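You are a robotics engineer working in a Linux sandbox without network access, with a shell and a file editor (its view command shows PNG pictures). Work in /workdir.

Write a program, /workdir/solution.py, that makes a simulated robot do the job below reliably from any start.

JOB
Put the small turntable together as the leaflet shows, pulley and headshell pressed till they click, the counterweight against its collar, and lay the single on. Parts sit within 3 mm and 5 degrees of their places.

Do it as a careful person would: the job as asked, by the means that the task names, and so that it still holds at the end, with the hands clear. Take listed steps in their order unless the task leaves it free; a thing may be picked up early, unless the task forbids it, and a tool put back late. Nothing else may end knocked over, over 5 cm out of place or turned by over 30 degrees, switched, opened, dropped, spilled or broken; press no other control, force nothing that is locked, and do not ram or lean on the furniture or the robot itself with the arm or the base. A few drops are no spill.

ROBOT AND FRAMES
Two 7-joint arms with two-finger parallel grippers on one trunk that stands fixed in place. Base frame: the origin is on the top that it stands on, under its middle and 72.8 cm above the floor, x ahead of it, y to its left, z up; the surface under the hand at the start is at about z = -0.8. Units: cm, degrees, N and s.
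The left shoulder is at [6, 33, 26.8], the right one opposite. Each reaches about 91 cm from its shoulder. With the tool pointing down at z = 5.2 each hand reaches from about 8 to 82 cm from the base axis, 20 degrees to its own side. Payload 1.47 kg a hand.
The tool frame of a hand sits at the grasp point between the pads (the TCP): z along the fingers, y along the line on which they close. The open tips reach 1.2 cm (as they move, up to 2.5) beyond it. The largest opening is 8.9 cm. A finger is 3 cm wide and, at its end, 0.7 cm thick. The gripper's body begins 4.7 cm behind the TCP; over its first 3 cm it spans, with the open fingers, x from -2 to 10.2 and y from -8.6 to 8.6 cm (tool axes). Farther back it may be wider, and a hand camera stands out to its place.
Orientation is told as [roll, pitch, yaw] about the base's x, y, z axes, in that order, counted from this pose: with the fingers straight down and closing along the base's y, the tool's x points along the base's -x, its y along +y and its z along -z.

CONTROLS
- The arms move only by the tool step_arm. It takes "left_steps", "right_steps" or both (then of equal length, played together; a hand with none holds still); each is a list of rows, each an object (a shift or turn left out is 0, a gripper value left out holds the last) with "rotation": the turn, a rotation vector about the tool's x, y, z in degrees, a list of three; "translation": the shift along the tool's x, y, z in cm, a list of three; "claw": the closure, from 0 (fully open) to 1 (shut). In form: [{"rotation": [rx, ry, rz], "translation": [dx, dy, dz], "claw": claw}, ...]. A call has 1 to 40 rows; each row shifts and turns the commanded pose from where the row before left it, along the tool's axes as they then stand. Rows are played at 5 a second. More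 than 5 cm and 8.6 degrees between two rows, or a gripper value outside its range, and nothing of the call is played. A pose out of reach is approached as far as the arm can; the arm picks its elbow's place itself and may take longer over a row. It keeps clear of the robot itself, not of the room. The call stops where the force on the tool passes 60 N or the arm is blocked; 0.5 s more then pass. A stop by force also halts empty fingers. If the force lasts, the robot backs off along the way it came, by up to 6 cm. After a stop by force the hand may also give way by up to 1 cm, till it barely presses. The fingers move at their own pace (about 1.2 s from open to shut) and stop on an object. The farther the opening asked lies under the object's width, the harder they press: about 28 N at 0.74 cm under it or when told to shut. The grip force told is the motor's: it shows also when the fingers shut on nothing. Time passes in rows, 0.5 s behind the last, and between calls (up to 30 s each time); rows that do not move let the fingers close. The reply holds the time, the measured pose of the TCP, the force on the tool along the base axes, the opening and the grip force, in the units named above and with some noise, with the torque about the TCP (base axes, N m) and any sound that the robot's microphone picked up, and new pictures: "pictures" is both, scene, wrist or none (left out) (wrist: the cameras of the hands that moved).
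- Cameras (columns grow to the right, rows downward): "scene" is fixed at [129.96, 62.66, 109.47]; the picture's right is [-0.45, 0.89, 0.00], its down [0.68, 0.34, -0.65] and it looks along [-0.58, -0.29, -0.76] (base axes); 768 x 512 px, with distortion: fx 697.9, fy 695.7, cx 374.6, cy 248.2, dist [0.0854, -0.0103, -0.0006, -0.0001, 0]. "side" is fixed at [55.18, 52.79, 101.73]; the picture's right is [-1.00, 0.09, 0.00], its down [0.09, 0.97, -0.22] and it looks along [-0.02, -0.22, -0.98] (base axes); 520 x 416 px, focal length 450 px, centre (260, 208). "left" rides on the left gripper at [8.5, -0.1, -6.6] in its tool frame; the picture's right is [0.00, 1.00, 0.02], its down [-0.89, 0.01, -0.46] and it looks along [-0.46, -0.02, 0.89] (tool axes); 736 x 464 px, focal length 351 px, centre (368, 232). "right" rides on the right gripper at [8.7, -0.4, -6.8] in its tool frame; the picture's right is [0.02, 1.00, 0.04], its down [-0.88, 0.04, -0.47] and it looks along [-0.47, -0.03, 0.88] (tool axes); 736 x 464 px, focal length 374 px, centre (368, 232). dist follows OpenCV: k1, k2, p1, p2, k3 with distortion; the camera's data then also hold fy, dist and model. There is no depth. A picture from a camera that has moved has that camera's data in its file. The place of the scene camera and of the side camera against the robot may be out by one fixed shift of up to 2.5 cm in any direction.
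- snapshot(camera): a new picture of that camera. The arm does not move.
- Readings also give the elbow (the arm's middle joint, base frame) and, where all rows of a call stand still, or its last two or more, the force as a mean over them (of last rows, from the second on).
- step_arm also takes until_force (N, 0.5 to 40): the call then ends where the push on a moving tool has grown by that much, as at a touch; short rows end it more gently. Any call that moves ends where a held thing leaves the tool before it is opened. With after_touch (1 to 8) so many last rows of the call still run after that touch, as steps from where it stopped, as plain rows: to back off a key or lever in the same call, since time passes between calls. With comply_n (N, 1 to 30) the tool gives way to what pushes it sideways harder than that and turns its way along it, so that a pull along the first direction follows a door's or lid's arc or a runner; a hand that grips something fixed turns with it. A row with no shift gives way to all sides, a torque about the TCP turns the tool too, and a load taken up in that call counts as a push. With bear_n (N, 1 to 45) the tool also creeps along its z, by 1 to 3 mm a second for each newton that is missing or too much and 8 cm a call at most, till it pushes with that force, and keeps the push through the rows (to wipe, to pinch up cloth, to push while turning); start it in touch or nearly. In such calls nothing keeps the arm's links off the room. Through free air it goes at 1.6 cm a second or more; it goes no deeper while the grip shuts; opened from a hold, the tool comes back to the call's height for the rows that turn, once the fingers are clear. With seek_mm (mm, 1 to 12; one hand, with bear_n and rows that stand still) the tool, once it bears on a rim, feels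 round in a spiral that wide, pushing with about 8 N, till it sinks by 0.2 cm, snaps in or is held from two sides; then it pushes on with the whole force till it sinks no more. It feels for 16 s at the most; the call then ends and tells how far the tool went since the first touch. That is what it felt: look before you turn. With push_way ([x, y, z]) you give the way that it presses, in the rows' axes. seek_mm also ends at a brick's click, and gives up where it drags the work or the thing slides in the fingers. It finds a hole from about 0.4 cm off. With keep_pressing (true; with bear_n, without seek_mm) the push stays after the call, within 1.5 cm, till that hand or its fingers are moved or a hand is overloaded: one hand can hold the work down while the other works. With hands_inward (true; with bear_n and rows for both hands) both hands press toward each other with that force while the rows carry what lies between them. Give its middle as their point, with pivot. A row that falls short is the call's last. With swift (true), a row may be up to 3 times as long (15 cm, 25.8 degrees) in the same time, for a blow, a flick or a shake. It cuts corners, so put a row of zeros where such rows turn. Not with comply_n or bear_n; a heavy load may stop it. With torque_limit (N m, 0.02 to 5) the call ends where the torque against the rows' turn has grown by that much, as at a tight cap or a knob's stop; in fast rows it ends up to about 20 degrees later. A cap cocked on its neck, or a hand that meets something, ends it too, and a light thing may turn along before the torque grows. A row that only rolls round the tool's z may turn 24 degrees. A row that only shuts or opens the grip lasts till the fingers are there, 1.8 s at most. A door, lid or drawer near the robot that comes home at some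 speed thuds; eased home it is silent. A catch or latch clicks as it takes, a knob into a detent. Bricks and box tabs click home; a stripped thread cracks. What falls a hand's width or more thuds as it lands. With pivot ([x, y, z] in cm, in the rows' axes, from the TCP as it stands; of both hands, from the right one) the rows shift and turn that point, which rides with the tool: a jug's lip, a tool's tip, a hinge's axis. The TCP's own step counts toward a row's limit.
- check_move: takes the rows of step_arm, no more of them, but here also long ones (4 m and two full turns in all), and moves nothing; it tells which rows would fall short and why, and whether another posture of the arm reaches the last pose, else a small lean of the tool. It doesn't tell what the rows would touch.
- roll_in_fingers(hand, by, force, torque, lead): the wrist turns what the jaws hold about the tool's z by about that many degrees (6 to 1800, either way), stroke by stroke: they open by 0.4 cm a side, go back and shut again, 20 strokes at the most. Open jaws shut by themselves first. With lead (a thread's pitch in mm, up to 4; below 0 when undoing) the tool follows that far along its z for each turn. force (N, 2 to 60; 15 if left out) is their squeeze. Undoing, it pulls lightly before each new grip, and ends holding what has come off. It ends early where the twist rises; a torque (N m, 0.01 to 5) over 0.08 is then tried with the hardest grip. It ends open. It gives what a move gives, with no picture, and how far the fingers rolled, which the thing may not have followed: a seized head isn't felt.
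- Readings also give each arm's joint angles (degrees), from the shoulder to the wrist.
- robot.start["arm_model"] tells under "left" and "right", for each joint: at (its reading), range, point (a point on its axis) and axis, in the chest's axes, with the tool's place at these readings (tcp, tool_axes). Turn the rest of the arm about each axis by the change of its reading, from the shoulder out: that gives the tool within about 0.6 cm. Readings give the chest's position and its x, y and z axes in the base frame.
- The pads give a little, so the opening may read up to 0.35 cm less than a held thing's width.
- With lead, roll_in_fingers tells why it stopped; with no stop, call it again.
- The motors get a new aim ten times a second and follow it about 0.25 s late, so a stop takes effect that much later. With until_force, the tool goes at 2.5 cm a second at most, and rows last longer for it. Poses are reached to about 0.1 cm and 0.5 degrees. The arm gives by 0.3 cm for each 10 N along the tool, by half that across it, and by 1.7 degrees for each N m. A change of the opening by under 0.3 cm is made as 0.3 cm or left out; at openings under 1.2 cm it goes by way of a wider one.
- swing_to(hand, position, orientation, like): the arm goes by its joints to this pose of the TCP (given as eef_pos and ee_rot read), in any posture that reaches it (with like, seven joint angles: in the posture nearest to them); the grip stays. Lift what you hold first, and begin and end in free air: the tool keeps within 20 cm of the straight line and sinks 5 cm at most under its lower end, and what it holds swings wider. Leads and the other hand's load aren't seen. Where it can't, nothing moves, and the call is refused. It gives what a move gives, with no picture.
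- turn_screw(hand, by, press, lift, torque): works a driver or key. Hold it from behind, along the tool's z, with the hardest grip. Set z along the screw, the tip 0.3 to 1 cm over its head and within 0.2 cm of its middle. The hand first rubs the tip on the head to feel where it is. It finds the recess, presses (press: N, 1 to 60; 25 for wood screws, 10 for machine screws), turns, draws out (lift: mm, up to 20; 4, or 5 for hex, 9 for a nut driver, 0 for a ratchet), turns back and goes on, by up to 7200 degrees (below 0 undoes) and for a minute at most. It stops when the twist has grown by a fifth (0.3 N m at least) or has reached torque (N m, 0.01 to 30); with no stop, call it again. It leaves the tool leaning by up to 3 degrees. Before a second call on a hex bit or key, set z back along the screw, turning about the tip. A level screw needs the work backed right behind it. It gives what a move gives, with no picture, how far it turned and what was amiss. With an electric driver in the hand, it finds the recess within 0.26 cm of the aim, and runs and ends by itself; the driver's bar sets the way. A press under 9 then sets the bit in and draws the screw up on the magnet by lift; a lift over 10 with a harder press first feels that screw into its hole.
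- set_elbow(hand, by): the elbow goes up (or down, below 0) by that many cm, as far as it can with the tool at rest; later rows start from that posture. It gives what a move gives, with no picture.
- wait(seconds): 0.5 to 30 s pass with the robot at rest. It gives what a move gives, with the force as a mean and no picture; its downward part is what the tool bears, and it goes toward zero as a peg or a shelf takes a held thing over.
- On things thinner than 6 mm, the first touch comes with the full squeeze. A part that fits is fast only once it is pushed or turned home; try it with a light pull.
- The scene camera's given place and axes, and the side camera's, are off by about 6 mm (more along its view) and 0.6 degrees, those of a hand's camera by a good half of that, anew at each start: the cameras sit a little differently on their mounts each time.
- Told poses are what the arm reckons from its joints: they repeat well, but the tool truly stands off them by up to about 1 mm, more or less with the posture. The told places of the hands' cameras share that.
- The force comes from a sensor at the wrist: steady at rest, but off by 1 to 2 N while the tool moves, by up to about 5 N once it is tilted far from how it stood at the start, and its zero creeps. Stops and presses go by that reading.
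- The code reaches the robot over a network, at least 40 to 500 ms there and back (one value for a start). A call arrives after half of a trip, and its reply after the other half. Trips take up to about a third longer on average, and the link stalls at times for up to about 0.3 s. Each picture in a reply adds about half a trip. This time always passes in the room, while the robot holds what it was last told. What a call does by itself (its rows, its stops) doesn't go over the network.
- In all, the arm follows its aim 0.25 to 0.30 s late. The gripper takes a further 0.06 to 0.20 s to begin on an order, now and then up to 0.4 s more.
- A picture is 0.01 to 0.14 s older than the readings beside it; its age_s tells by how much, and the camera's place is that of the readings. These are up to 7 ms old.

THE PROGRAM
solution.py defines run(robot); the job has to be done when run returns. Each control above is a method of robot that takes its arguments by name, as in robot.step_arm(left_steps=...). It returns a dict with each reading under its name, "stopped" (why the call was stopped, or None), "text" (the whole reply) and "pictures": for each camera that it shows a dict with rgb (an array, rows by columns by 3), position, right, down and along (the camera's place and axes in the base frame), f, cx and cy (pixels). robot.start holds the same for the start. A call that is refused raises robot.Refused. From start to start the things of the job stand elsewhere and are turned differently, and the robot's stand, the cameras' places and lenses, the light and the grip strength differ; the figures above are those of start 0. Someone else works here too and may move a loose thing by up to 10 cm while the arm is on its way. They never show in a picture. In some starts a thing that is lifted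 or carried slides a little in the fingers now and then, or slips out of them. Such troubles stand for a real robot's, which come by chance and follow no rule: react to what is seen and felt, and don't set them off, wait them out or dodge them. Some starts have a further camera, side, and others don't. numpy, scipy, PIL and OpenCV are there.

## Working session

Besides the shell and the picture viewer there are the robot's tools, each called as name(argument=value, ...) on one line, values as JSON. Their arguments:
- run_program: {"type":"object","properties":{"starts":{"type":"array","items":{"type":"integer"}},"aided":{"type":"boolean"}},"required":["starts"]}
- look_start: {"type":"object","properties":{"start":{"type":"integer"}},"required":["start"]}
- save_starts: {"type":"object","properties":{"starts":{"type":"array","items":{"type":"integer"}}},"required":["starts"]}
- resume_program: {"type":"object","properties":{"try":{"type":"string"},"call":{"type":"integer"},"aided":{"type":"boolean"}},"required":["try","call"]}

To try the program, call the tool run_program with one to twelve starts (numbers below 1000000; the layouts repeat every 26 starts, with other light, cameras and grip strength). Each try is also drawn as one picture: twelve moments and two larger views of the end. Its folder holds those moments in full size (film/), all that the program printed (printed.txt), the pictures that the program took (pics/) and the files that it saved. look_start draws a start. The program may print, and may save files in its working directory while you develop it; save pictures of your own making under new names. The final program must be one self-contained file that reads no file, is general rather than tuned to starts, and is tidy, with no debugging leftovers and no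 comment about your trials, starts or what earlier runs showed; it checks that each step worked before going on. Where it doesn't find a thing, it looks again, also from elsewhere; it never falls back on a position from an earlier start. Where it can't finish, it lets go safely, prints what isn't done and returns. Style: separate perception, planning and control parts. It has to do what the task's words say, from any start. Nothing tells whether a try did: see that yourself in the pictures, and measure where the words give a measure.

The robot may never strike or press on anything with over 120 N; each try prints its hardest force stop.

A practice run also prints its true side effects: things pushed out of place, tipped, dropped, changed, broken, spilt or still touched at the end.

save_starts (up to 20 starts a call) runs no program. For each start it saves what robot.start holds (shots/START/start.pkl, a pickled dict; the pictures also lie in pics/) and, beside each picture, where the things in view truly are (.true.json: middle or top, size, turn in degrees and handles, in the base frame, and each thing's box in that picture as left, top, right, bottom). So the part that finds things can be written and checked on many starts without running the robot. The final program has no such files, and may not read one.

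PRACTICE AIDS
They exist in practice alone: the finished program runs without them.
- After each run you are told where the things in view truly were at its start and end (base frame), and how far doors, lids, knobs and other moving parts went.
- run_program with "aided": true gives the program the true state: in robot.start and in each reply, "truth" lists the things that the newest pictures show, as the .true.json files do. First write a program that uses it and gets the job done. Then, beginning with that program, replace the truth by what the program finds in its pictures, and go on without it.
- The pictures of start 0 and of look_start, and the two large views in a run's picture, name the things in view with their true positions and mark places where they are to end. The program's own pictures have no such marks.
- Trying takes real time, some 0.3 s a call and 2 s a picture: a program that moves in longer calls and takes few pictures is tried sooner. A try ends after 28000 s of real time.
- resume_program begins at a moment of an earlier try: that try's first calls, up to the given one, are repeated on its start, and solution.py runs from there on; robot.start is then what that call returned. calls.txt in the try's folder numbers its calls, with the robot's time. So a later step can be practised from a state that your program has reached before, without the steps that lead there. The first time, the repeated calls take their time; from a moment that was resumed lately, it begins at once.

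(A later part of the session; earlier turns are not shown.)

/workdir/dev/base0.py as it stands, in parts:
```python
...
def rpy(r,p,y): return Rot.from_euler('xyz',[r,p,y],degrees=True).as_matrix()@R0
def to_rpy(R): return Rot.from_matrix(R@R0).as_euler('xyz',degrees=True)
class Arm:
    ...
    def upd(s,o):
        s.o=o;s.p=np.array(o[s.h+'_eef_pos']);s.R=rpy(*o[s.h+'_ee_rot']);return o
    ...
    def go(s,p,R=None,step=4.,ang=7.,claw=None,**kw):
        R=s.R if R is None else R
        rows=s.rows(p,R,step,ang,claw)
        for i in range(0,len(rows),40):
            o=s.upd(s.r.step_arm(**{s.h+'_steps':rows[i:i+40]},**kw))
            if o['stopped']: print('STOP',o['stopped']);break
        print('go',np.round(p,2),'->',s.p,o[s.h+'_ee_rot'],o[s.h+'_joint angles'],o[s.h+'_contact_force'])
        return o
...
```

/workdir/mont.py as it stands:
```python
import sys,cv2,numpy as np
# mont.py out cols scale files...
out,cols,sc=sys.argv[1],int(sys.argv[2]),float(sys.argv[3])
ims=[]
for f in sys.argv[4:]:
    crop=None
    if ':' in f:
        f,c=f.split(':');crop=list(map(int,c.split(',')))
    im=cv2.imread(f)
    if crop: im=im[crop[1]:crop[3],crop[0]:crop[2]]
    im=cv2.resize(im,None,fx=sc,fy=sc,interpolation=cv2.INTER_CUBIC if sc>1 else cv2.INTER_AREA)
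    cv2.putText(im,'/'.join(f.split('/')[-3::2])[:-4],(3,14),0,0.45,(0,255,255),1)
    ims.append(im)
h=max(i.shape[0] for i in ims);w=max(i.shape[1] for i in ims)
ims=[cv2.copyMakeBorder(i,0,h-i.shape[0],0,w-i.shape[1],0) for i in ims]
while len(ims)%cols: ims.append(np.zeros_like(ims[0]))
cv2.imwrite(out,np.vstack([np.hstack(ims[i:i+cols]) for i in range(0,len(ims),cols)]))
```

View /workdir/pics/a.png

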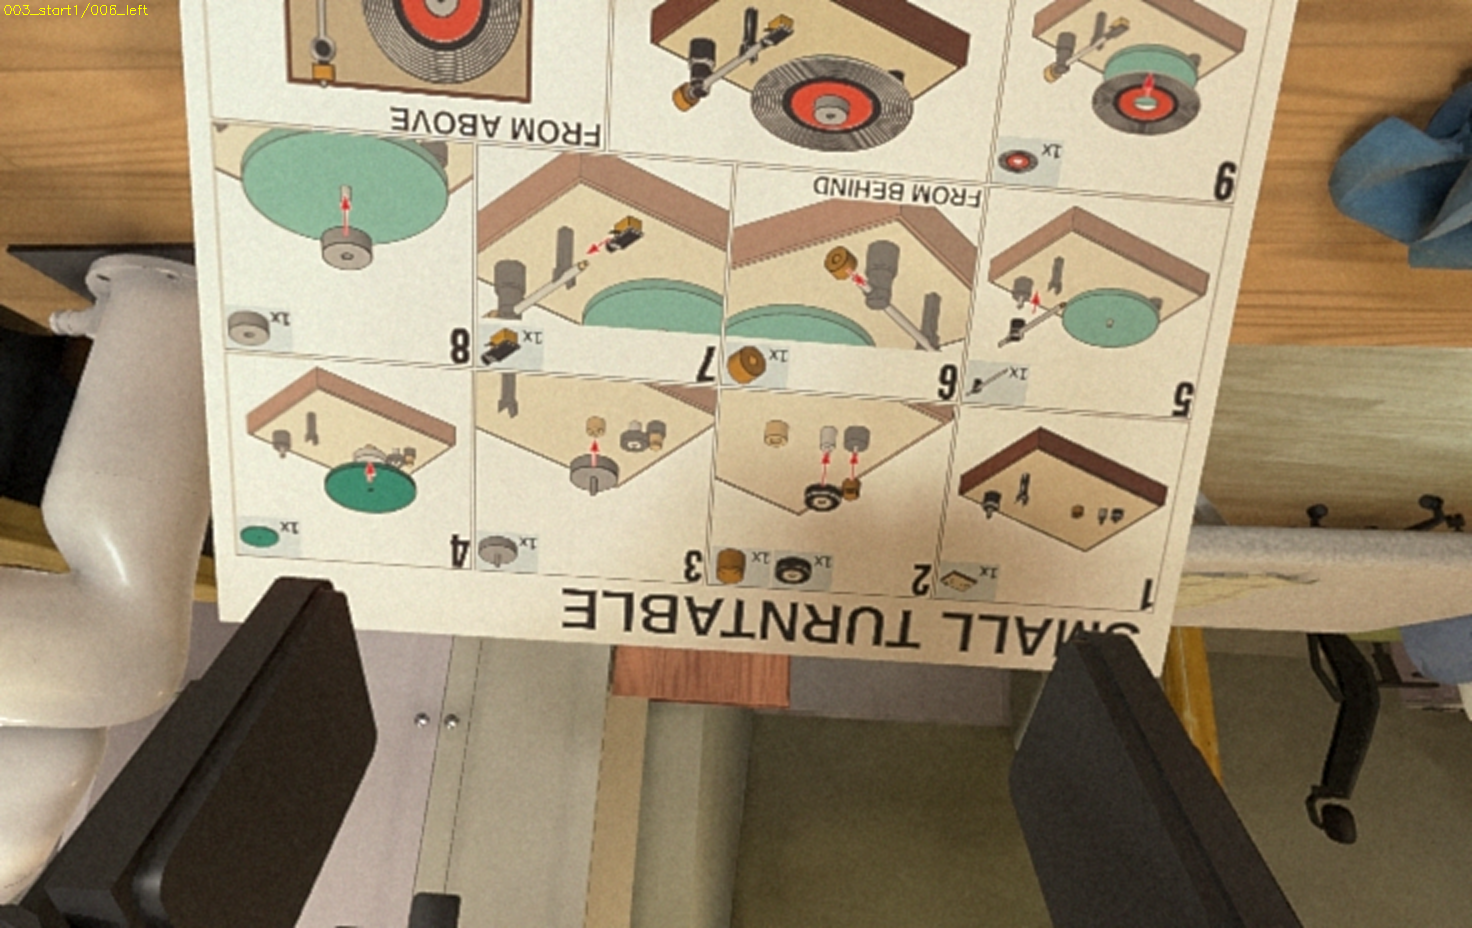

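View /workdir/pics/b.png

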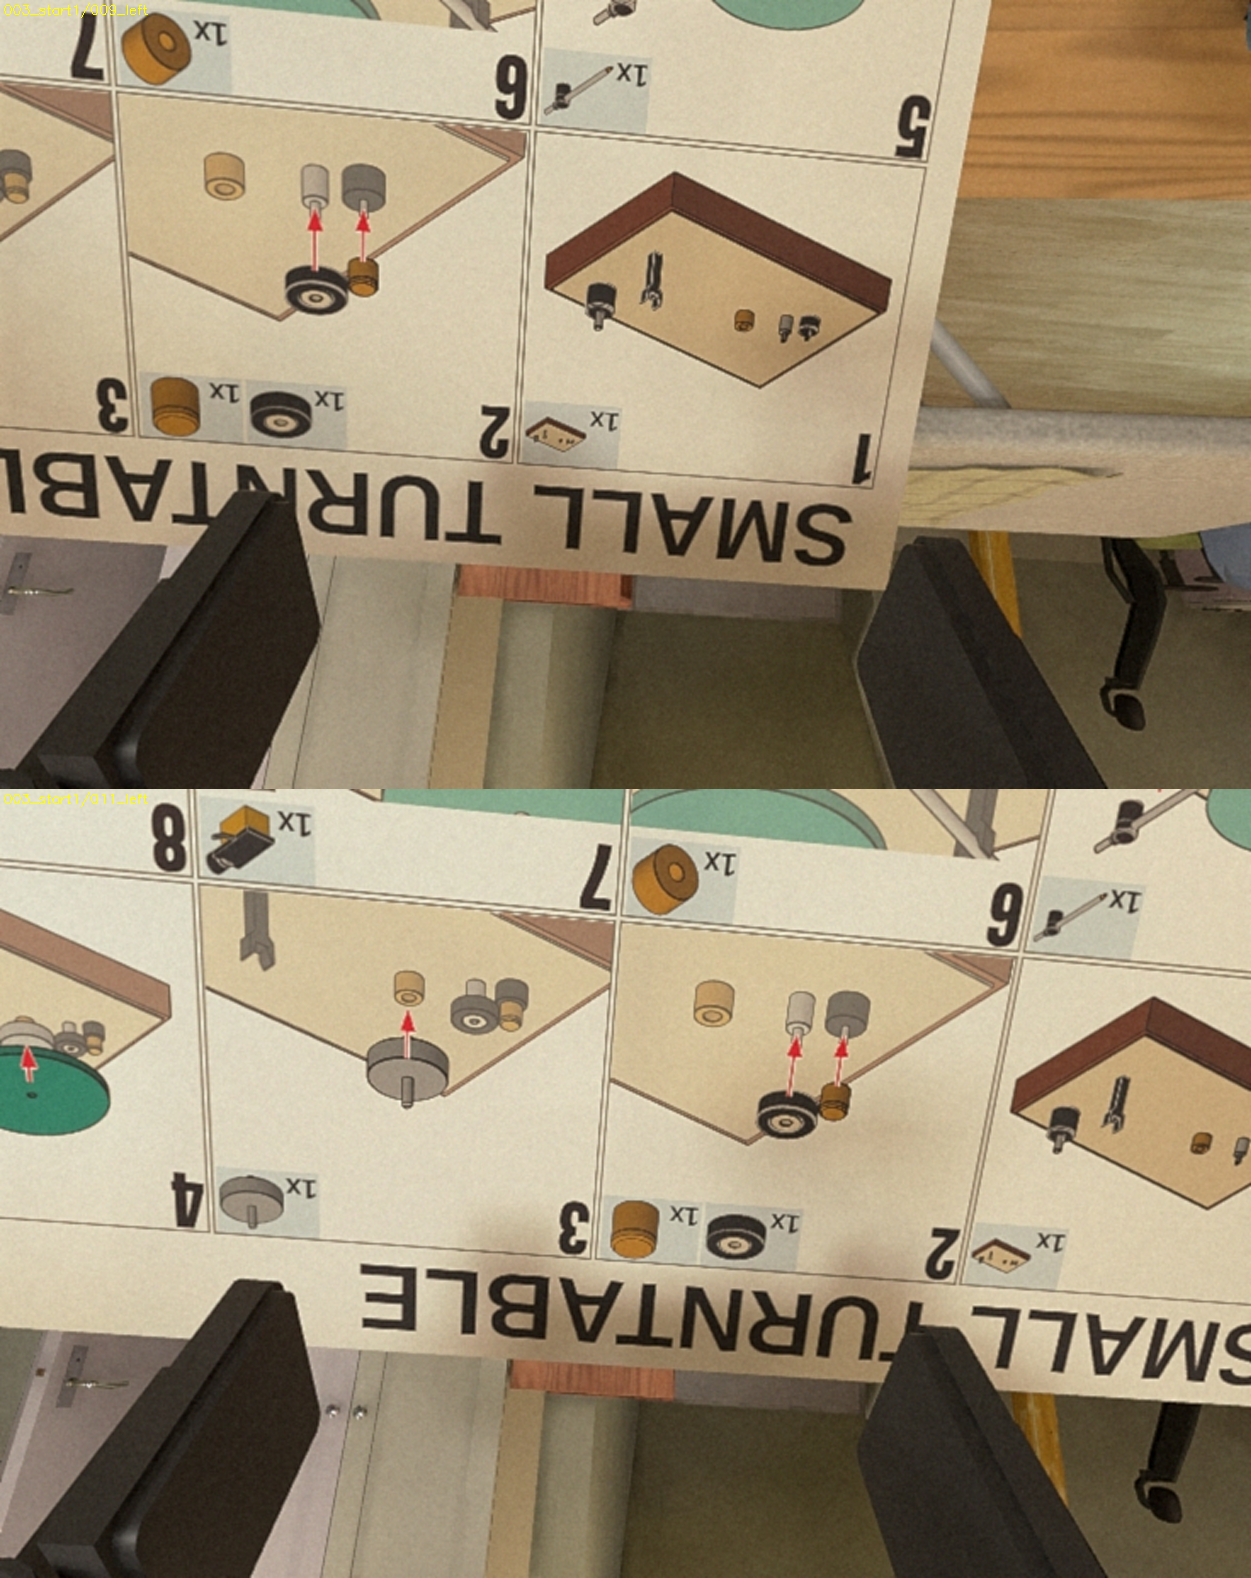

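View /workdir/pics/c.png

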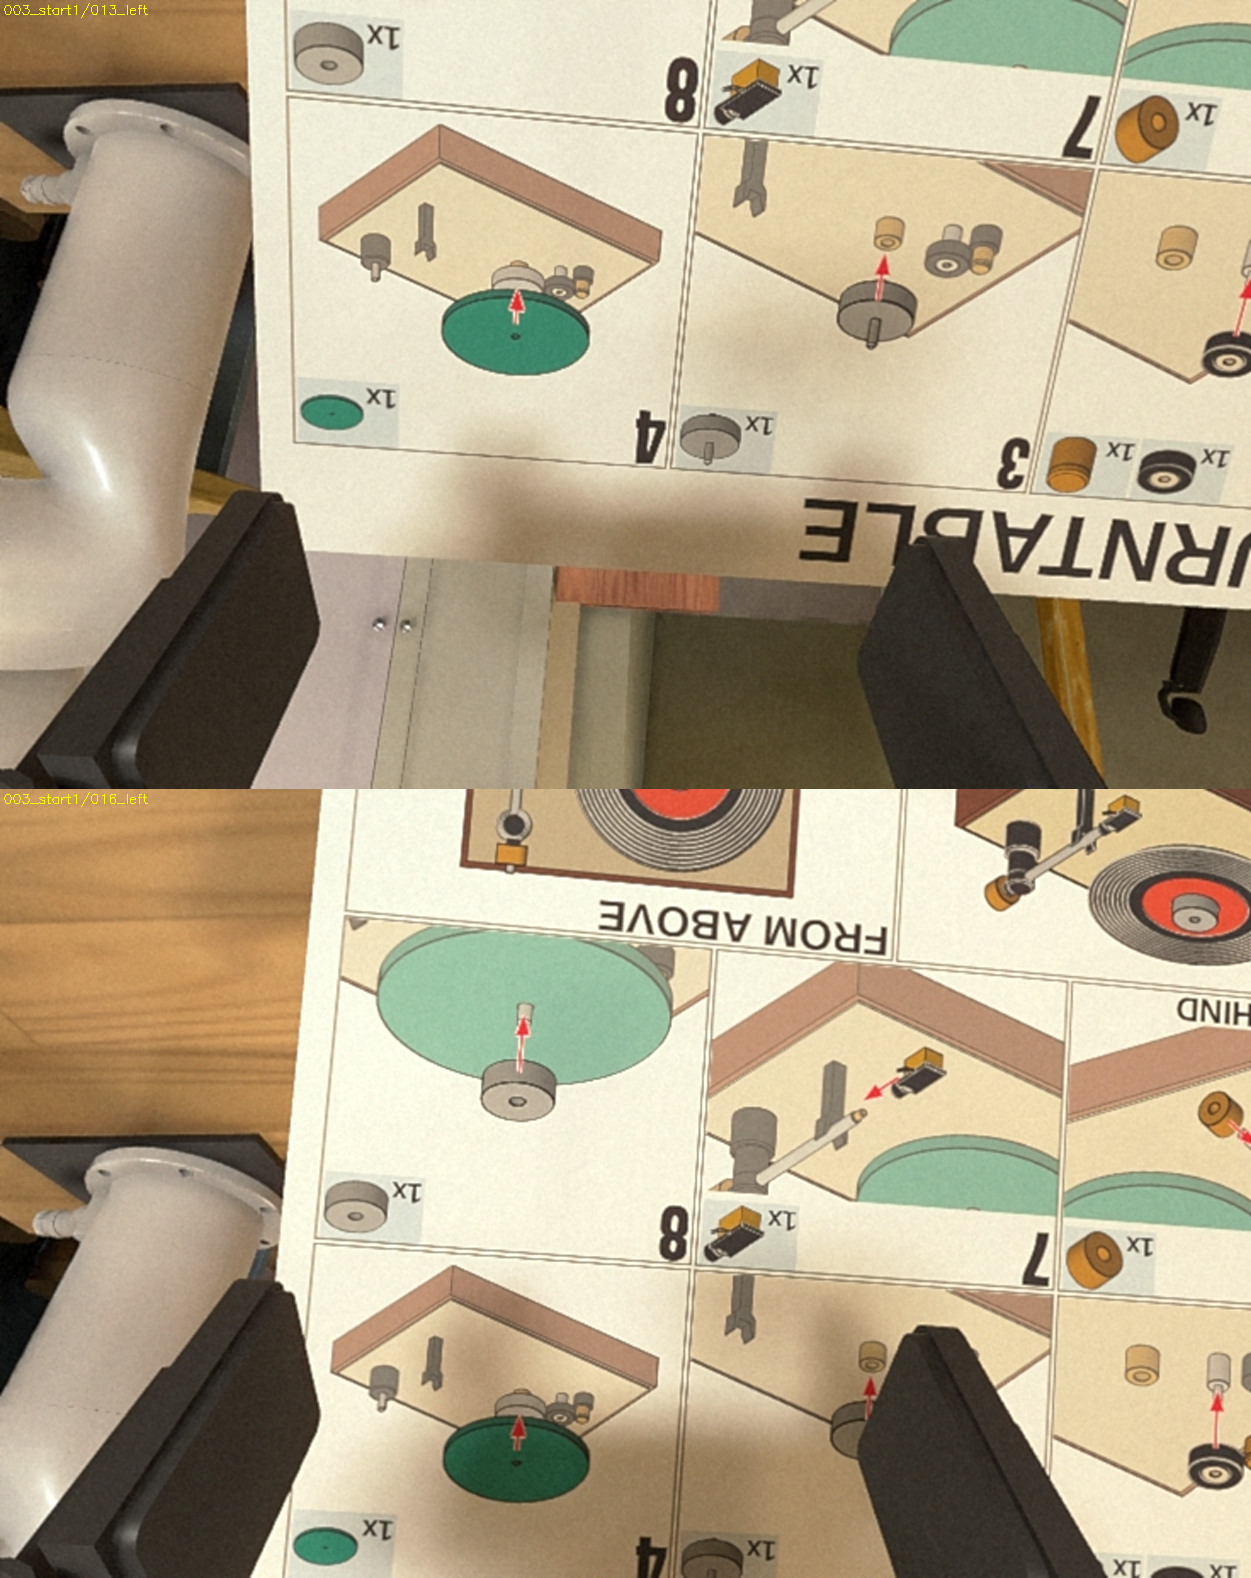

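View /workdir/pics/d.png

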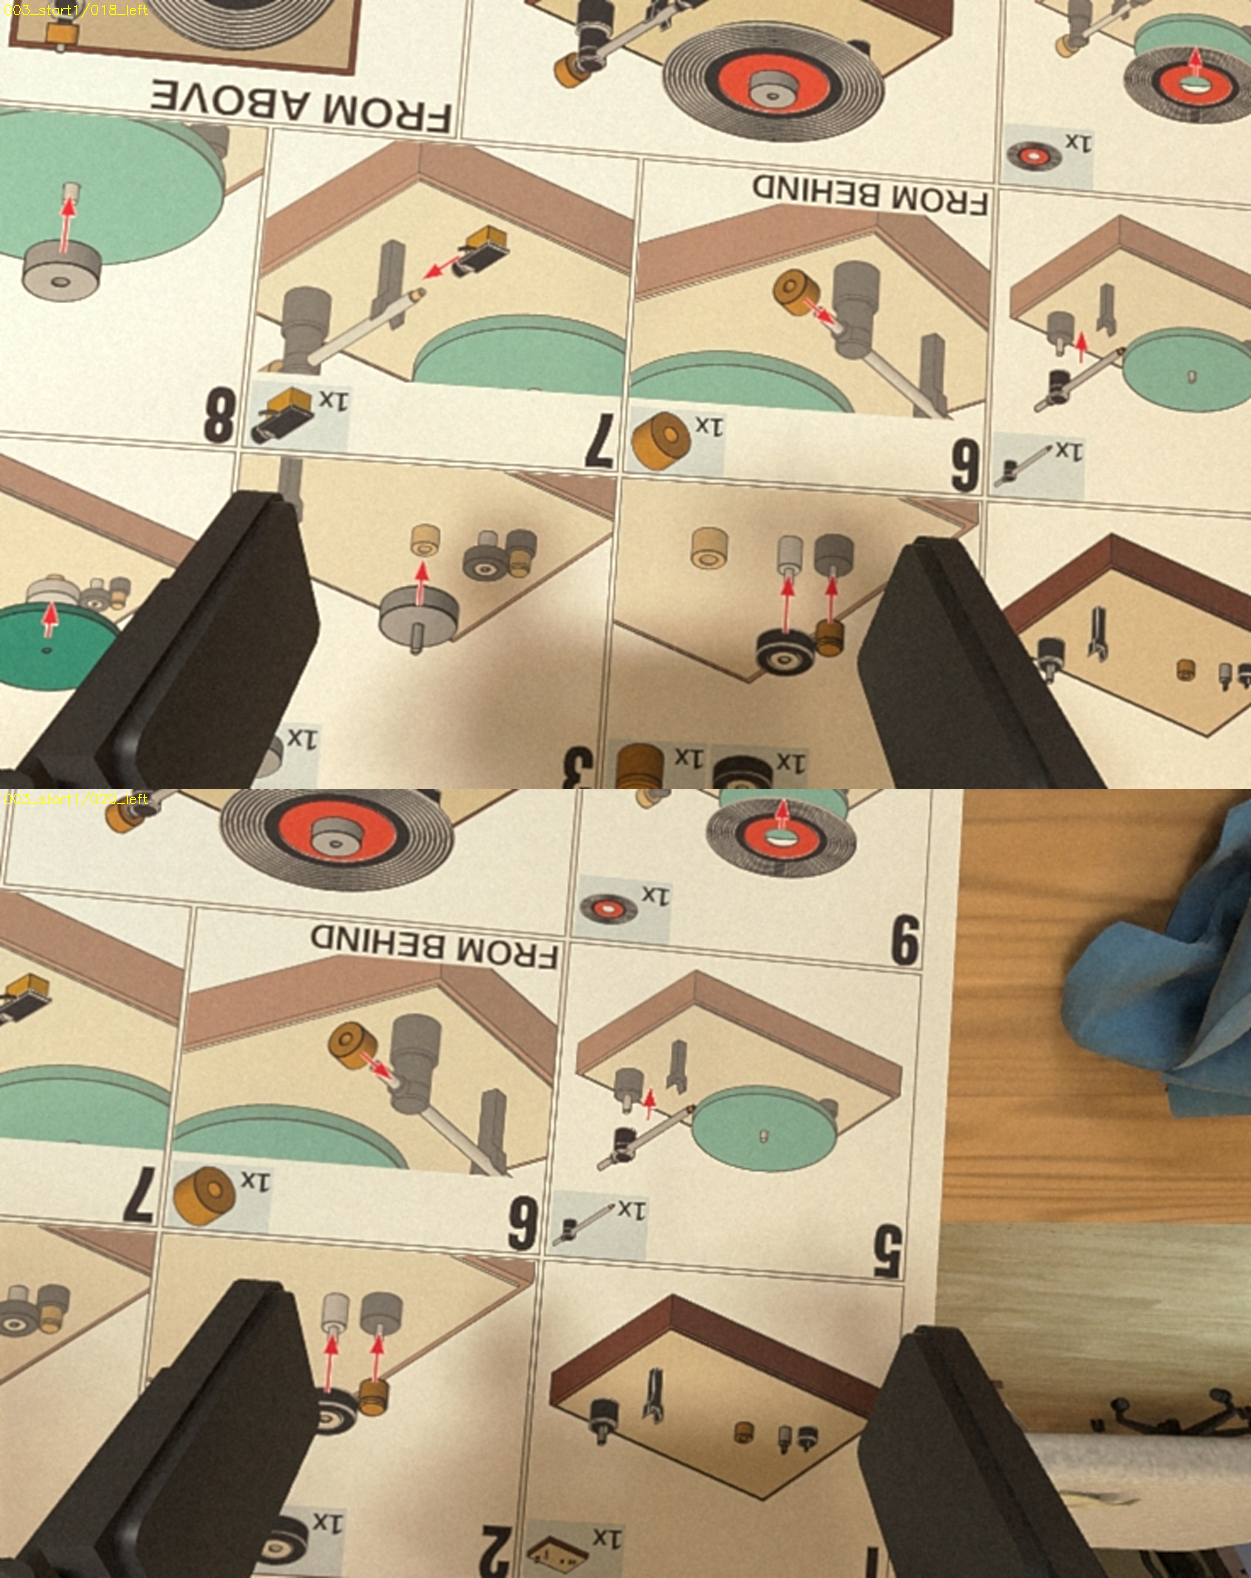

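```bash
cd /workdir && P=runs/003_start1/pics; python3 mont.py pics/a.png 2 1 $P/025_left.png $P/030_left.png $P/039_left.png $P/044_left.png $P/048_left.png $P/053_left.png $P/058_left.png $P/062_left.png
```

```text
(no output)
```

View /workdir/pics/a.png

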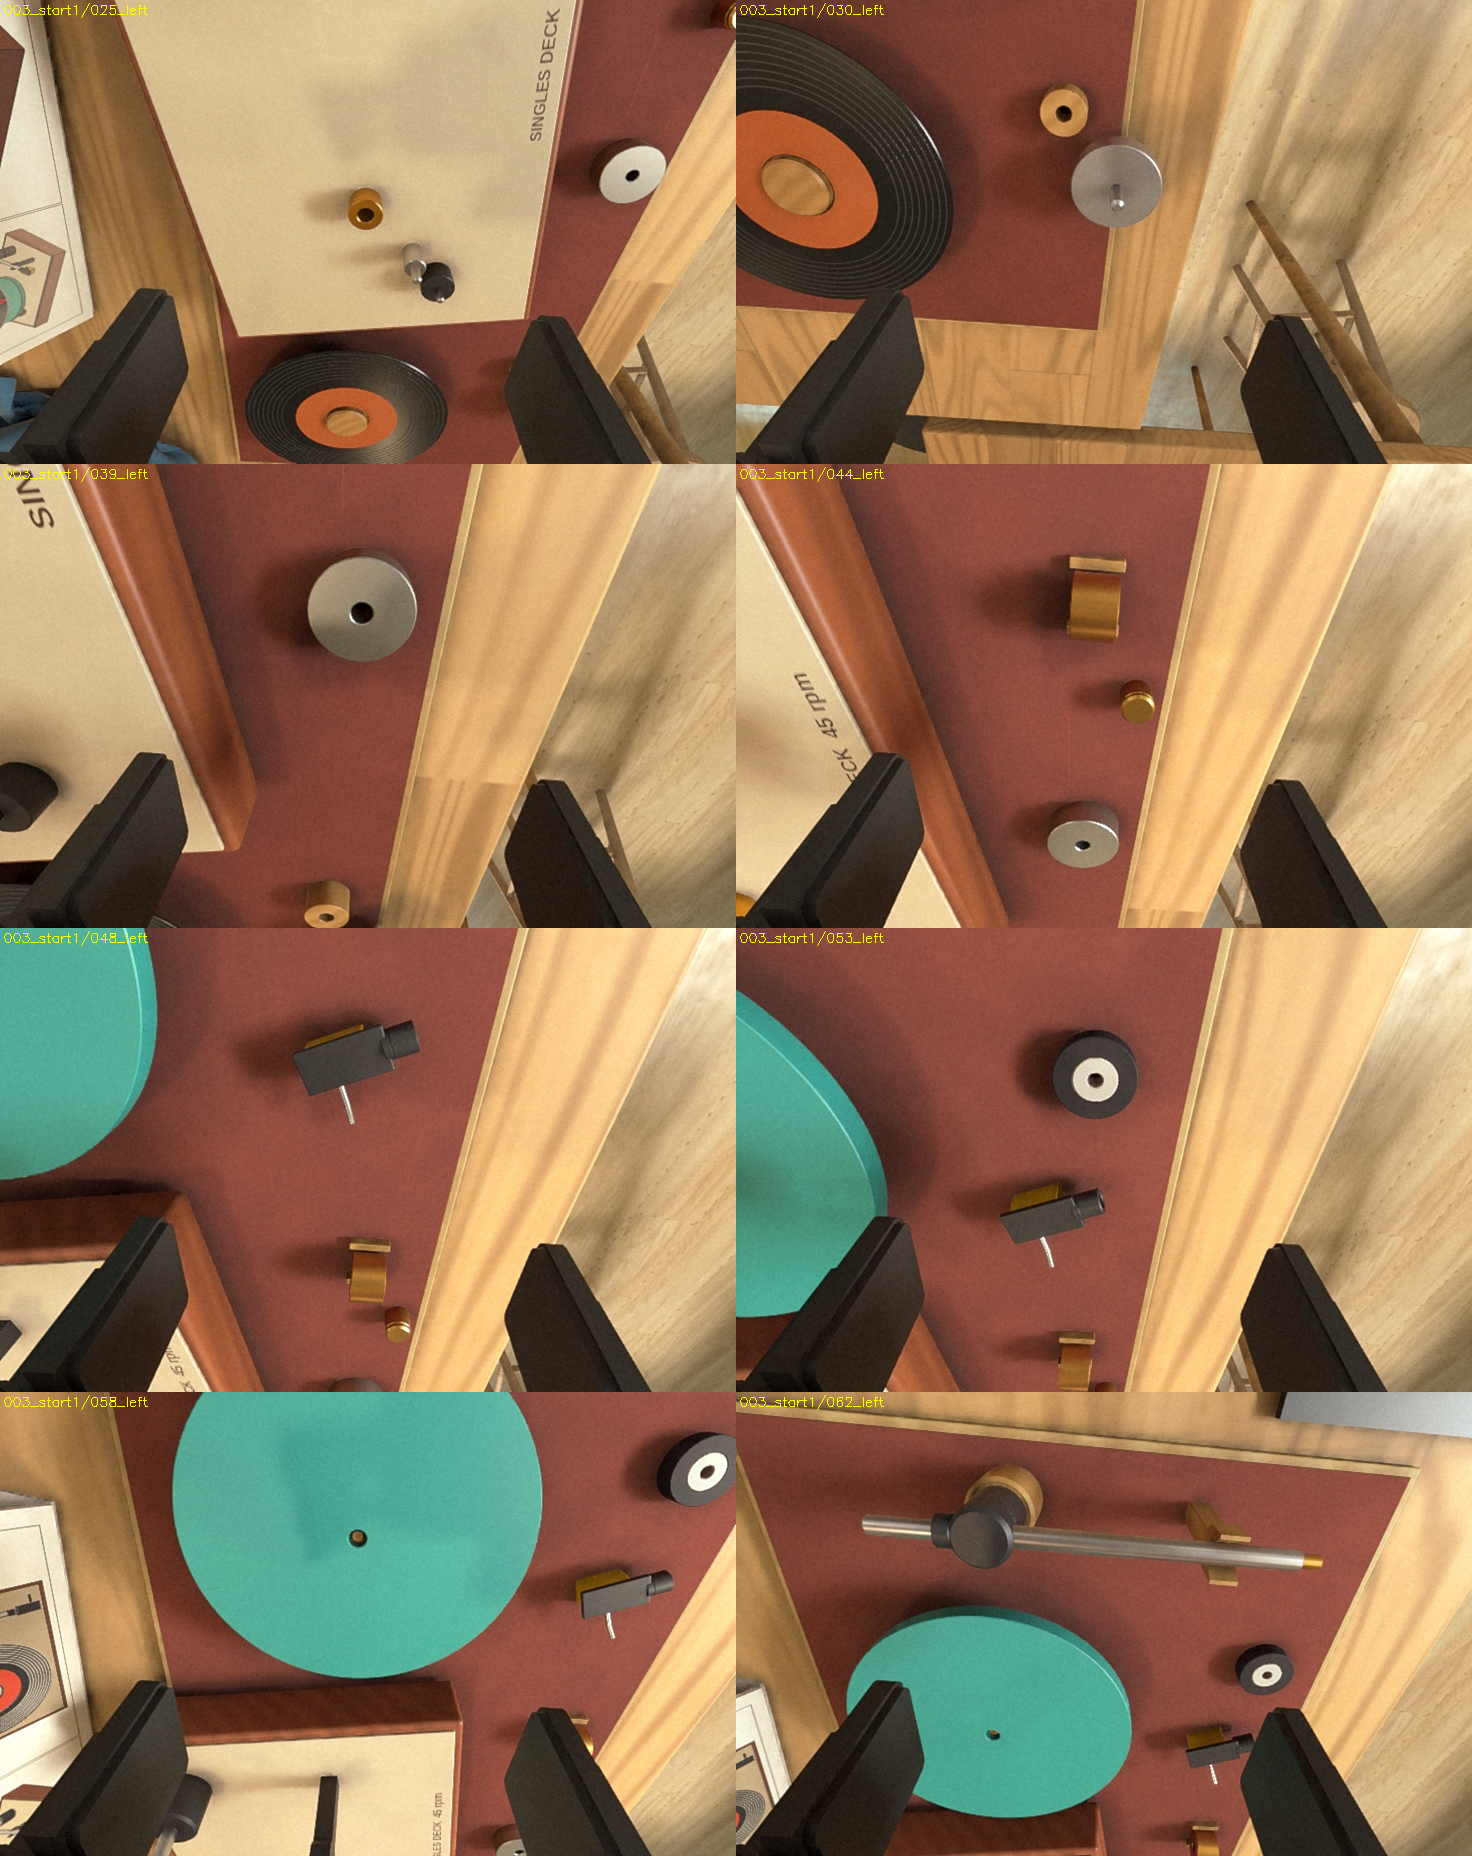

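```bash
cd /workdir && python3 -c "
import pickle,numpy as np
from scipy.spatial.transform import Rotation as Rot
for s in range(13):
    d=pickle.load(open(f'shots/{s}/start.pkl','rb'))
    R=Rot.from_euler('xyz',d['left_ee_rot'],degrees=True).as_matrix()@np.diag([-1,1,-1])
    p=d['pictures']['left']
    print(s,np.round(R.T@(p['position']-d['left_eef_pos']),2),np.round(R.T@p['along'],2),[(c,p['rgb'].shape[:2],p['f'],p.get('model')) for c,p in d['pictures'].items()],d['left_joint angles'])
"
cat > dev/kin0.py <<'E'
def rotv(v):
    return cv2.Rodrigues(np.asarray(v,float))[0]
def logR(R): return Rot.from_matrix(R).as_rotvec()
class Chain:
    def __init__(s,start,hand):
        m=start['arm_model'][hand];C=np.array(start['chest axes']).T;o=np.array(start['chest position'])
        s.at=np.array(m['at']);s.lim=np.array(m['range']);s.pts=np.array(m['point'])@C.T+o
        s.ax=np.array(m['axis'])@C.T;s.ax/=np.linalg.norm(s.ax,axis=1)[:,None]
        s.tcp=C@m['tcp']+o;s.R=Rot.from_matrix(C@np.array(m['tool_axes']).T).as_matrix()
    def fk(s,q):
        R=np.eye(3);t=np.zeros(3);P=[];A=[]
        for i in range(7):
            P.append(R@s.pts[i]+t);A.append(R@s.ax[i])
            r=rotv(s.ax[i]*np.radians(q[i]-s.at[i]));t=t+R@(s.pts[i]-r@s.pts[i]);R=R@r
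        return R@s.tcp+t,R@s.R,np.array(P),np.array(A)
    def ik(s,p,R,q):
        q=np.array(q,float);free=[0,1,3,4,5,6]
        for it in range(60):
            pp,RR,P,A=s.fk(q);e=np.r_[p-pp,20*logR(R@RR.T)]
            if np.linalg.norm(e)<0.02:
                q[[0,4,6]]=(q[[0,4,6]]+180)%360-180
                return q if np.all(q>s.lim[:,0]+2) and np.all(q<s.lim[:,1]-2) else None
            J=np.vstack([np.cross(A,pp-P).T,20*A.T])[:,free]
            d=np.degrees(np.linalg.solve(J.T@J+0.5*np.eye(6),J.T@e));q[free]+=d*min(1,25/np.abs(d).max())
    def best(s,p,R):
        out=[]
        for j5 in (0,-80,80):
            for j7 in (-100,0,100):
                q=s.ik(np.array(p,float),R,[0,0,0,90,j5,80,j7])
                if q is not None: out.append(q)
        return min(out,key=lambda q:abs(q[4])+100*(q[5]<0)) if out else None
E
cat dev/base0.py dev/kin0.py > /tmp/k.py; cat >> /tmp/k.py <<'E'
d=pickle.load(open('shots/1/start.pkl','rb'))
np.set_printoptions(precision=1,suppress=True,linewidth=200)
for h in ('left','right'):
  c=Chain(d,h)
  print(c.fk(np.zeros(7)))
c=Chain(d,'left')
for p,R in [([55,15,8],rpy(0,0,180)),([78,32,5],rpy(0,0,180)),([85,27,5],rpy(0,30,180)),([18,15,6],rpy(0,0,90)),([17,19,6],rpy(0,0,90)),([20,23,6],rpy(0,0,90)),([20,23,16],rpy(0,0,90))]:
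    print(p,c.best(p,R))
E
python3 /tmp/k.py
```

```text
0 [ 8.54 -0.14 -6.52] [-0.46 -0.02  0.89] [('scene', (512, 768), 697.9, 'radial'), ('right', (464, 736), 373.8, None), ('left', (464, 736), 350.6, None), ('side', (416, 520), 450.5, None)] [-57.7, -21.0, 27.3, 129.5, 10.1, 69.6, 144.5]
1 [ 8.61 -0.05 -6.3 ] [-0.53  0.05  0.85] [('scene', (512, 768), 698.2, 'radial'), ('right', (464, 736), 420.2, None), ('left', (464, 736), 400.4, None), ('side', (416, 520), 427.9, None)] [-41.9, -17.3, 16.4, 127.6, 5.2, 69.2, 151.9]
2 [ 8.35 -0.37 -6.27] [-0.49 -0.05  0.87] [('scene', (512, 768), 520.6, 'radial'), ('right', (464, 736), 417.6, None), ('left', (464, 736), 383.5, None), ('side', (416, 520), 571.5, None)] [-58.0, -28.7, 21.4, 121.2, 10.2, 85.8, 140.2]
3 [ 9.36 -0.38 -6.55] [-0.47  0.03  0.88] [('scene', (512, 768), 619.3, 'radial'), ('right', (464, 736), 339.9, None), ('left', (464, 736), 368.2, None), ('side', (416, 520), 571.5, None)] [56.4, -52.7, -30.7, 127.6, -24.3, 99.9, -147.8]
4 [ 8.4   0.2  -6.23] [-0.53 -0.01  0.85] [('scene', (512, 768), 544.8, 'radial'), ('right', (464, 736), 344.9, None), ('left', (464, 736), 408.4, None), ('side', (416, 520), 485.5, None)] [-44.7, -21.2, 13.1, 123.1, 4.8, 77.7, 146.4]
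5 [ 8.72  0.34 -6.2 ] [-0.57 -0.06  0.82] [('scene', (512, 768), 621.4, 'radial'), ('right', (464, 736), 390.1, None), ('left', (464, 736), 360.5, None), ('side', (416, 520), 477.1, None)] [-37.3, -34.5, 21.1, 134.5, 12.0, 78.4, 157.9]
6 [ 9.22 -0.64 -6.38] [-0.49  0.07  0.87] [('scene', (512, 768), 528.2, 'radial'), ('right', (464, 736), 382.8, None), ('left', (464, 736), 408.8, None), ('side', (416, 520), 563.4, None)] [-44.6, -34.1, 30.8, 134.7, 17.2, 76.2, 157.4]
7 [ 9.43  0.25 -6.76] [-0.54 -0.01  0.84] [('scene', (512, 768), 677.4, 'radial'), ('right', (464, 736), 367.5, None), ('left', (464, 736), 429.5, None), ('side', (416, 520), 375.7, None)] [-41.6, -18.6, 14.5, 125.8, 4.8, 72.3, 150.7]
8 [ 8.9   0.33 -6.44] [-0.54 -0.05  0.84] [('scene', (512, 768), 466.3, 'radial'), ('right', (464, 736), 369.9, None), ('left', (464, 736), 367.3, None), ('side', (416, 520), 366.2, None)] [-42.2, -40.0, 25.0, 132.9, 15.9, 84.5, 155.9]
9 [ 9.19 -0.11 -6.17] [-0.58 -0.02  0.81] [('scene', (512, 768), 474.5, 'radial'), ('right', (464, 736), 375.8, None), ('left', (464, 736), 340.3, None), ('side', (416, 520), 529.1, None)] [64.6, -47.9, -44.3, 126.6, -31.3, 91.6, -149.6]
10 [ 9.14 -0.1  -6.15] [-0.46  0.06  0.88] [('scene', (512, 768), 536.6, 'radial'), ('right', (464, 736), 353.2, None), ('left', (464, 736), 362.0, None), ('side', (416, 520), 432.2, None)] [-50.7, -24.2, 23.8, 124.1, 9.7, 78.4, 149.2]
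11 [ 9.3  -0.09 -6.76] [-0.56  0.04  0.83] [('scene', (512, 768), 582.8, 'radial'), ('right', (464, 736), 358.3, None), ('left', (464, 736), 364.6, None), ('side', (416, 520), 526.7, None)] [-48.1, -30.3, 26.2, 125.7, 13.0, 82.2, 153.1]
12 [ 8.71  0.52 -6.4 ] [-0.54  0.01  0.84] [('scene', (512, 768), 522.1, 'radial'), ('right', (464, 736), 398.1, None), ('left', (464, 736), 399.5, None), ('side', (416, 520), 420.4, None)] [-55.6, -20.2, 26.6, 126.1, 9.4, 72.3, 146.7]
(array([ -4.1,  33. , 115. ]), array([[-1.,  0.,  0.],
       [-0., -1.,  0.],
       [ 0.,  0.,  1.]]), array([[  6. ,  33. ,  26.8],
       [  6. ,  33. ,  26.8],
       [  6. ,  33. ,  56.1],
       [ 11.2,  33. ,  56.1],
       [  3.5,  33. ,  90.3],
       [  3.5,  33. ,  90.3],
       [ -4.1,  33. , 100. ]]), array([[ 0.,  0., -1.],
       [-0.,  1.,  0.],
       [-0.,  0., -1.],
       [-0.,  1., -0.],
       [-0.,  0., -1.],
       [-0.,  1., -0.],
       [-0., -0., -1.]]))
(array([ -4.1, -33. , 115. ]), array([[-1.,  0.,  0.],
       [-0., -1.,  0.],
       [ 0.,  0.,  1.]]), array([[  6. , -33. ,  26.8],
       [  6. , -33. ,  26.8],
       [  6. , -33. ,  56.1],
       [ 11.2, -33. ,  56.1],
       [  3.5, -33. ,  90.3],
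       [  3.5, -33. ,  90.3],
       [ -4.1, -33. , 100. ]]), array([[ 0.,  0.,  1.],
       [-0.,  1.,  0.],
       [-0., -0.,  1.],
       [-0.,  1., -0.],
       [-0.,  0.,  1.],
       [-0.,  1., -0.],
       [ 0.,  0.,  1.]]))
[55, 15, 8] [ 20.2  21.1   0.  115.5   0.   43.4  20.2]
[78, 32, 5] [ 0.8 70.1  0.  36.1  0.  73.8  0.8]
[85, 27, 5] [ 4.6 60.7  0.  65.4 -5.6 24.   9.1]
[18, 15, 6] [ 56.3 -34.6   0.  178.7   0.   35.9 -33.7]
[17, 19, 6] None
[20, 23, 6] None
[20, 23, 16] [ 35.5 -69.    0.  174.2  -0.   74.8 -54.5]
```

```bash
cd /workdir && cat > dev/base1.py <<'E'
def TA(az,lean=0,side=0): return Rot.from_euler('ZYX',[az,lean,side],degrees=True).as_matrix()@np.diag([1.,-1,-1])
class Arm2(Arm):
    def __init__(s,robot,hand):
        super().__init__(robot,hand);s.c=Chain(robot.start,hand)
        p=robot.start['pictures'][hand];s.cp=s.R.T@(p['position']-s.p);s.cR=s.R.T@np.array([p['right'],p['down'],p['along']]).T
        s.log=[]
    def swing(s,p,R):
        q=s.c.best(p,R)
        try:
            o=s.upd(s.r.swing_to(hand=s.h,position=[float(x) for x in p],orientation=to_rpy(R).tolist(),like=q.tolist()))
        except s.r.Refused as e:
            print('REFUSED',e);return
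        print('swing',p,np.round(q,1),'->',s.p,o[s.h+'_joint angles'],o['clock'],o['stopped'])
    def snap(s,name=None):
        o=s.r.snapshot(camera=s.h);pic=o['pictures'][s.h]
        s.log.append((name,pic,s.p.copy(),s.R.copy(),s.o[s.h+'_joint angles'],s.o[s.h+'_width']));return o
    def view(s,target,dist,R,up=8):
        d=s.cR@np.array([0,-np.sin(np.radians(up)),np.cos(np.radians(up))])
        return np.array(target)-R@(s.cp+d*dist)
    def look(s,name,target,dist,R,up=8):
        s.go(s.view(target,dist,R,up),R);return s.snap(name)
E
cat > dev/e2.py <<'E'
def run(robot):
    T={t['name']:t for t in robot.start['truth']}
    L=Arm2(robot,'left');Rr=Arm2(robot,'right')
    Rr.go(Rr.p+[0,0,14]);Rr.go([25,-35,42])
    L.go([42,42,32])
    L.swing([45,30,30],TA(0))
    # fine motion
    def row(t=(0,0,0),r=(0,0,0),n=1):
        o=L.upd(robot.step_arm(left_steps=[{'translation':list(t),'rotation':list(r)}]*n))
        print('row',t,r,n,o['left_eef_pos'],o['left_ee_rot'],o['left_contact_force'],o['clock'])
    for i in range(3): row()
    for i in range(6): row((0.02,0,0))
    for i in range(8): row((-0.02,0,0))
    for i in range(6): row((0,0.05,0))
    for i in range(6): row((0,-0.05,0))
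    for i in range(6): row(r=(0,0,0.2))
    for i in range(6): row(r=(0,0,-0.2))
    for t in [(2,0,0),(-2,0,0),(0,2,0),(0,-2,0),(0,0,2),(0,0,-2)]:
        row(t);row();row(n=4)
    o=robot.wait(seconds=2);print(o['text'])
    pl=T['turntable plinth'];z0=pl['foot_top_z'][0];a=np.radians(pl['yaw'])
    def PL(x,y,z): return np.array([pl['centre'][0]+x*np.cos(a)-y*np.sin(a),pl['centre'][1]+x*np.sin(a)+y*np.cos(a),z0+z])
    L.look('plinth',PL(0,0,4),36,TA(0,-10),5)
    for az,lean,d in [(0,-15,17),(90,30,20),(150,35,20),(120,0,17)]:
        L.look('drive',PL(-6,-1,5),d,TA(az,lean),12)
    L.look('plinth',PL(0,0,4),32,TA(90,0),5)
    for az,lean,d in [(140,30,22),(90,0,20),(0,35,20),(0,-10,19),(-60,0,20)]:
        L.look('post',PL(10,3,7),d,TA(az,lean),12)
    L.go([45,28,22],TA(0))
    for n in ['headshell','counterweight']:
        c=np.array(T[n]['centre'])
        for az,lean,d in [(24,-5,16),(24,30,21),(80,40,17),(114,40,17)]:
            L.look(n,c,d,TA(az,lean),14)
        L.go([45,28,22],TA(0))
    c=np.array(T['tone arm']['centre'])
    for az,lean,d in [(0,20,19),(0,45,20),(-50,25,22)]:
        L.look('arm',c,d,TA(az,lean),10)
    L.go([45,28,22],TA(0))
    c=np.array(T['platter hub']['centre'])
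    for az,lean,side,d in [(0,-35,0,17),(90,35,-30,18),(150,45,-20,18)]:
        L.look('hub',c,d,TA(az,lean,side),10)
    L.look('single',np.array(T['vinyl single']['centre']),26,TA(130,45,0),5)
    L.go([45,25,30],TA(0))
    Rr.swing([30,-10,40],TA(90,-45))
    L.go([45,25,35],TA(80))
    Rr.go([38,5,38],TA(70,-100))
    for cl in (0,0.4,0.75,1):
        L.go(L.p,claw=cl);o=L.upd(robot.wait(seconds=1));print(cl,o['left_width'])
        L.snap('claw');Rr.snap('claw')
    L.go(L.p,TA(-10));L.snap('claw');Rr.snap('claw')
    pickle.dump((L.log,Rr.log),open('log.pkl','wb'))
E
cat dev/base0.py dev/kin0.py dev/base1.py dev/e2.py > solution.py
```

```text
(no output)
```

run_program(starts=[1], aided=true)

```text
start 1: the program ran to its end; ended at 165 s after 143 calls; force stops 0; side effects: none; picture: runs/004_start1/film.png
truly, at the start (base frame, cm): turntable plinth middle [54.4, 13.3, 5.2], turned -170.0 degrees; idler wheel middle [26.5, 29.2, 0.8], turned 129.0 degrees; platter hub middle [78.4, 32.4, 2.9], turned 0.0 degrees; teal platter middle [30.1, 14.4, 3.0], turned 53.0 degrees; tone arm middle [18.1, 19.2, 4.4], turned 180.0 degrees; counterweight middle [43.5, 29.3, 1.5], turned 180.0 degrees; centre adaptor middle [56.2, 29.6, 1.0], turned 62.0 degrees; vinyl single middle [80.1, 14.1, 2.9], turned 169.0 degrees; motor pulley middle [47.6, 31.4, 1.0], turned -2.0 degrees; headshell middle [33.1, 28.2, 1.4], turned 24.0 degrees; leaflet middle [50.4, -13.3, 12.7], turned 171.0 degrees; red work board middle [54.3, 18.0, 2.7], turned 180.0 degrees
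truly, at the end (base frame, cm): turntable plinth middle [54.4, 13.3, 5.2], turned -170.0 degrees; idler wheel middle [26.5, 29.2, 0.8], turned 129.0 degrees; platter hub middle [78.4, 32.4, 2.9], turned 0.0 degrees; teal platter middle [30.1, 14.4, 3.0], turned 53.0 degrees; tone arm middle [18.1, 19.2, 4.4], turned 180.0 degrees; counterweight middle [43.5, 29.3, 1.5], turned 180.0 degrees; centre adaptor middle [56.2, 29.6, 1.0], turned 62.0 degrees; vinyl single middle [80.1, 14.1, 2.9], turned 169.0 degrees; motor pulley middle [47.6, 31.4, 1.0], turned -2.0 degrees; headshell middle [33.1, 28.2, 1.4], turned 24.0 degrees; red work board middle [54.3, 18.0, 2.7], turned 180.0 degrees; leaflet middle [50.4, -13.3, 12.7], turned 171.0 degrees
, 2.6, 132.3, 37.2, 67.2, 38.1] [0.2, 0.2, 0.1]
go [41.57 32.58 11.18] -> [41.57 32.56 11.13] [-0.2, -40.1, -66.2] [-20.9, -9.1, 2.6, 153.6, 58.6, 49.2, 50.1] [0.1, 0.7, 0.2]
go [45 28 22] -> [45.   27.89 22.05] [-0.5, 0.3, -179.9] [-11.9, -15.0, 18.4, 133.1, 4.8, 61.0, 3.7] [-0.1, 0.2, 0.1]
go [20.59 19.79 15.51] -> [20.58 19.74 15.56] [-0.2, -20.1, 179.9] [3.9, -40.6, 25.5, 159.3, 23.6, 79.5, 12.3] [0.4, -0.4, -0.1]
go [25.97 19.83 13.81] -> [26.03 19.84 13.79] [0.2, -45.1, -179.8] [-4.7, -0.3, 24.0, 137.1, 14.0, 86.6, 13.1] [0.3, -0.5, -0.4]
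go [22.26 15.32 17.29] -> [22.28 15.31 17.31] [-0.2, -24.9, 130.0] [12.3, -24.0, 33.7, 144.5, 9.1, 80.9, -12.7] [0.1, -0.2, -0.1]
go [45 28 22] -> [45.05 28.08 21.85] [0.2, -0.3, 179.8] [-10.1, -14.2, 16.1, 132.8, 4.7, 61.3, 3.1] [-0.3, 0.1, -0.1]
go [71.17 32.92  9.36] -> [71.13 32.95  9.37] [0.2, 34.9, -179.8] [-5.1, 30.5, 3.0, 115.4, -17.6, -0.8, 14.8] [0.5, 0.5, 0.9]
go [72.73 35.89 11.08] -> [72.68 35.91 11.06] [30.1, -34.9, -90.1] [-39.5, 39.8, 36.3, 102.0, 39.6, 24.3, 51.0] [0.0, 0.8, 0.4]
go [71.64 31.6  10.95] -> [71.6  31.62 10.99] [19.7, -45.1, -29.4] [-40.5, 55.7, 65.5, 109.4, 58.8, -41.6, 72.9] [-0.8, 0.4, 0.0]
go [70.21 24.32 12.52] -> [70.26 24.21 12.53] [0.4, -44.6, -50.6] [-39.3, 79.4, 88.9, 71.0, 116.9, -50.5, -24.2] [0.3, 0.4, 0.4]
go [45 25 30] -> [44.92 25.11 29.87] [0.2, 0.4, -179.8] [-43.0, 41.1, 91.8, 92.0, 138.7, -89.2, -130.2] [0.4, 0.0, 0.3]
swing [30, -10, 40] [ 15.9 -46.1   0.  139.5  44.4  76.4 -81. ] -> [29.98 -9.95 40.02] [18.0, -46.2, -1.1, 139.7, 43.4, 75.4, -79.8] 144.7 None
go [45 25 35] -> [45.04 25.03 35.03] [-0.1, -0.1, -100.2] [-34.2, 28.1, 72.2, 79.0, 153.5, -91.6, -65.1] [0.3, 0.4, 0.2]
go [38  5 38] -> [38.03  5.03 38.03] [178.4, 79.8, 68.7] [31.8, -22.5, 5.4, 151.9, 141.5, 59.5, -149.2] [0.2, 0.4, 0.9]
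go [45.04 25.03 35.03] -> [45.04 25.02 35.01] [-0.1, -0.2, -100.3] [-34.2, 28.2, 72.3, 79.0, 153.5, -91.6, -65.2] [0.0, 0.4, 0.5]
0 8.89
go [45.04 25.02 35.02] -> [45.04 24.92 35.02] [-0.1, -0.2, -99.8] [-33.9, 28.2, 72.1, 78.9, 153.5, -91.6, -64.7] [0.4, 0.1, -0.1]
0.4 5.28
go [45.04 24.92 35.02] -> [45.04 24.92 35.02] [-0.1, -0.2, -99.8] [-33.9, 28.2, 72.1, 78.9, 153.5, -91.6, -64.7] [0.6, -0.1, -0.1]
0.75 2.2
go [45.04 24.92 35.02] -> [45.04 24.92 35.02] [-0.1, -0.2, -99.8] [-33.9, 28.2, 72.1, 78.9, 153.5, -91.6, -64.7] [0.3, 0.0, -0.1]
1 0.0
go [45.04 24.92 35.02] -> [45.06 24.97 35.07] [-0.2, -0.1, 169.7] [-36.9, 35.0, 84.1, 79.9, 145.0, -95.1, -147.8] [-0.1, 0.1, 0.1]
```

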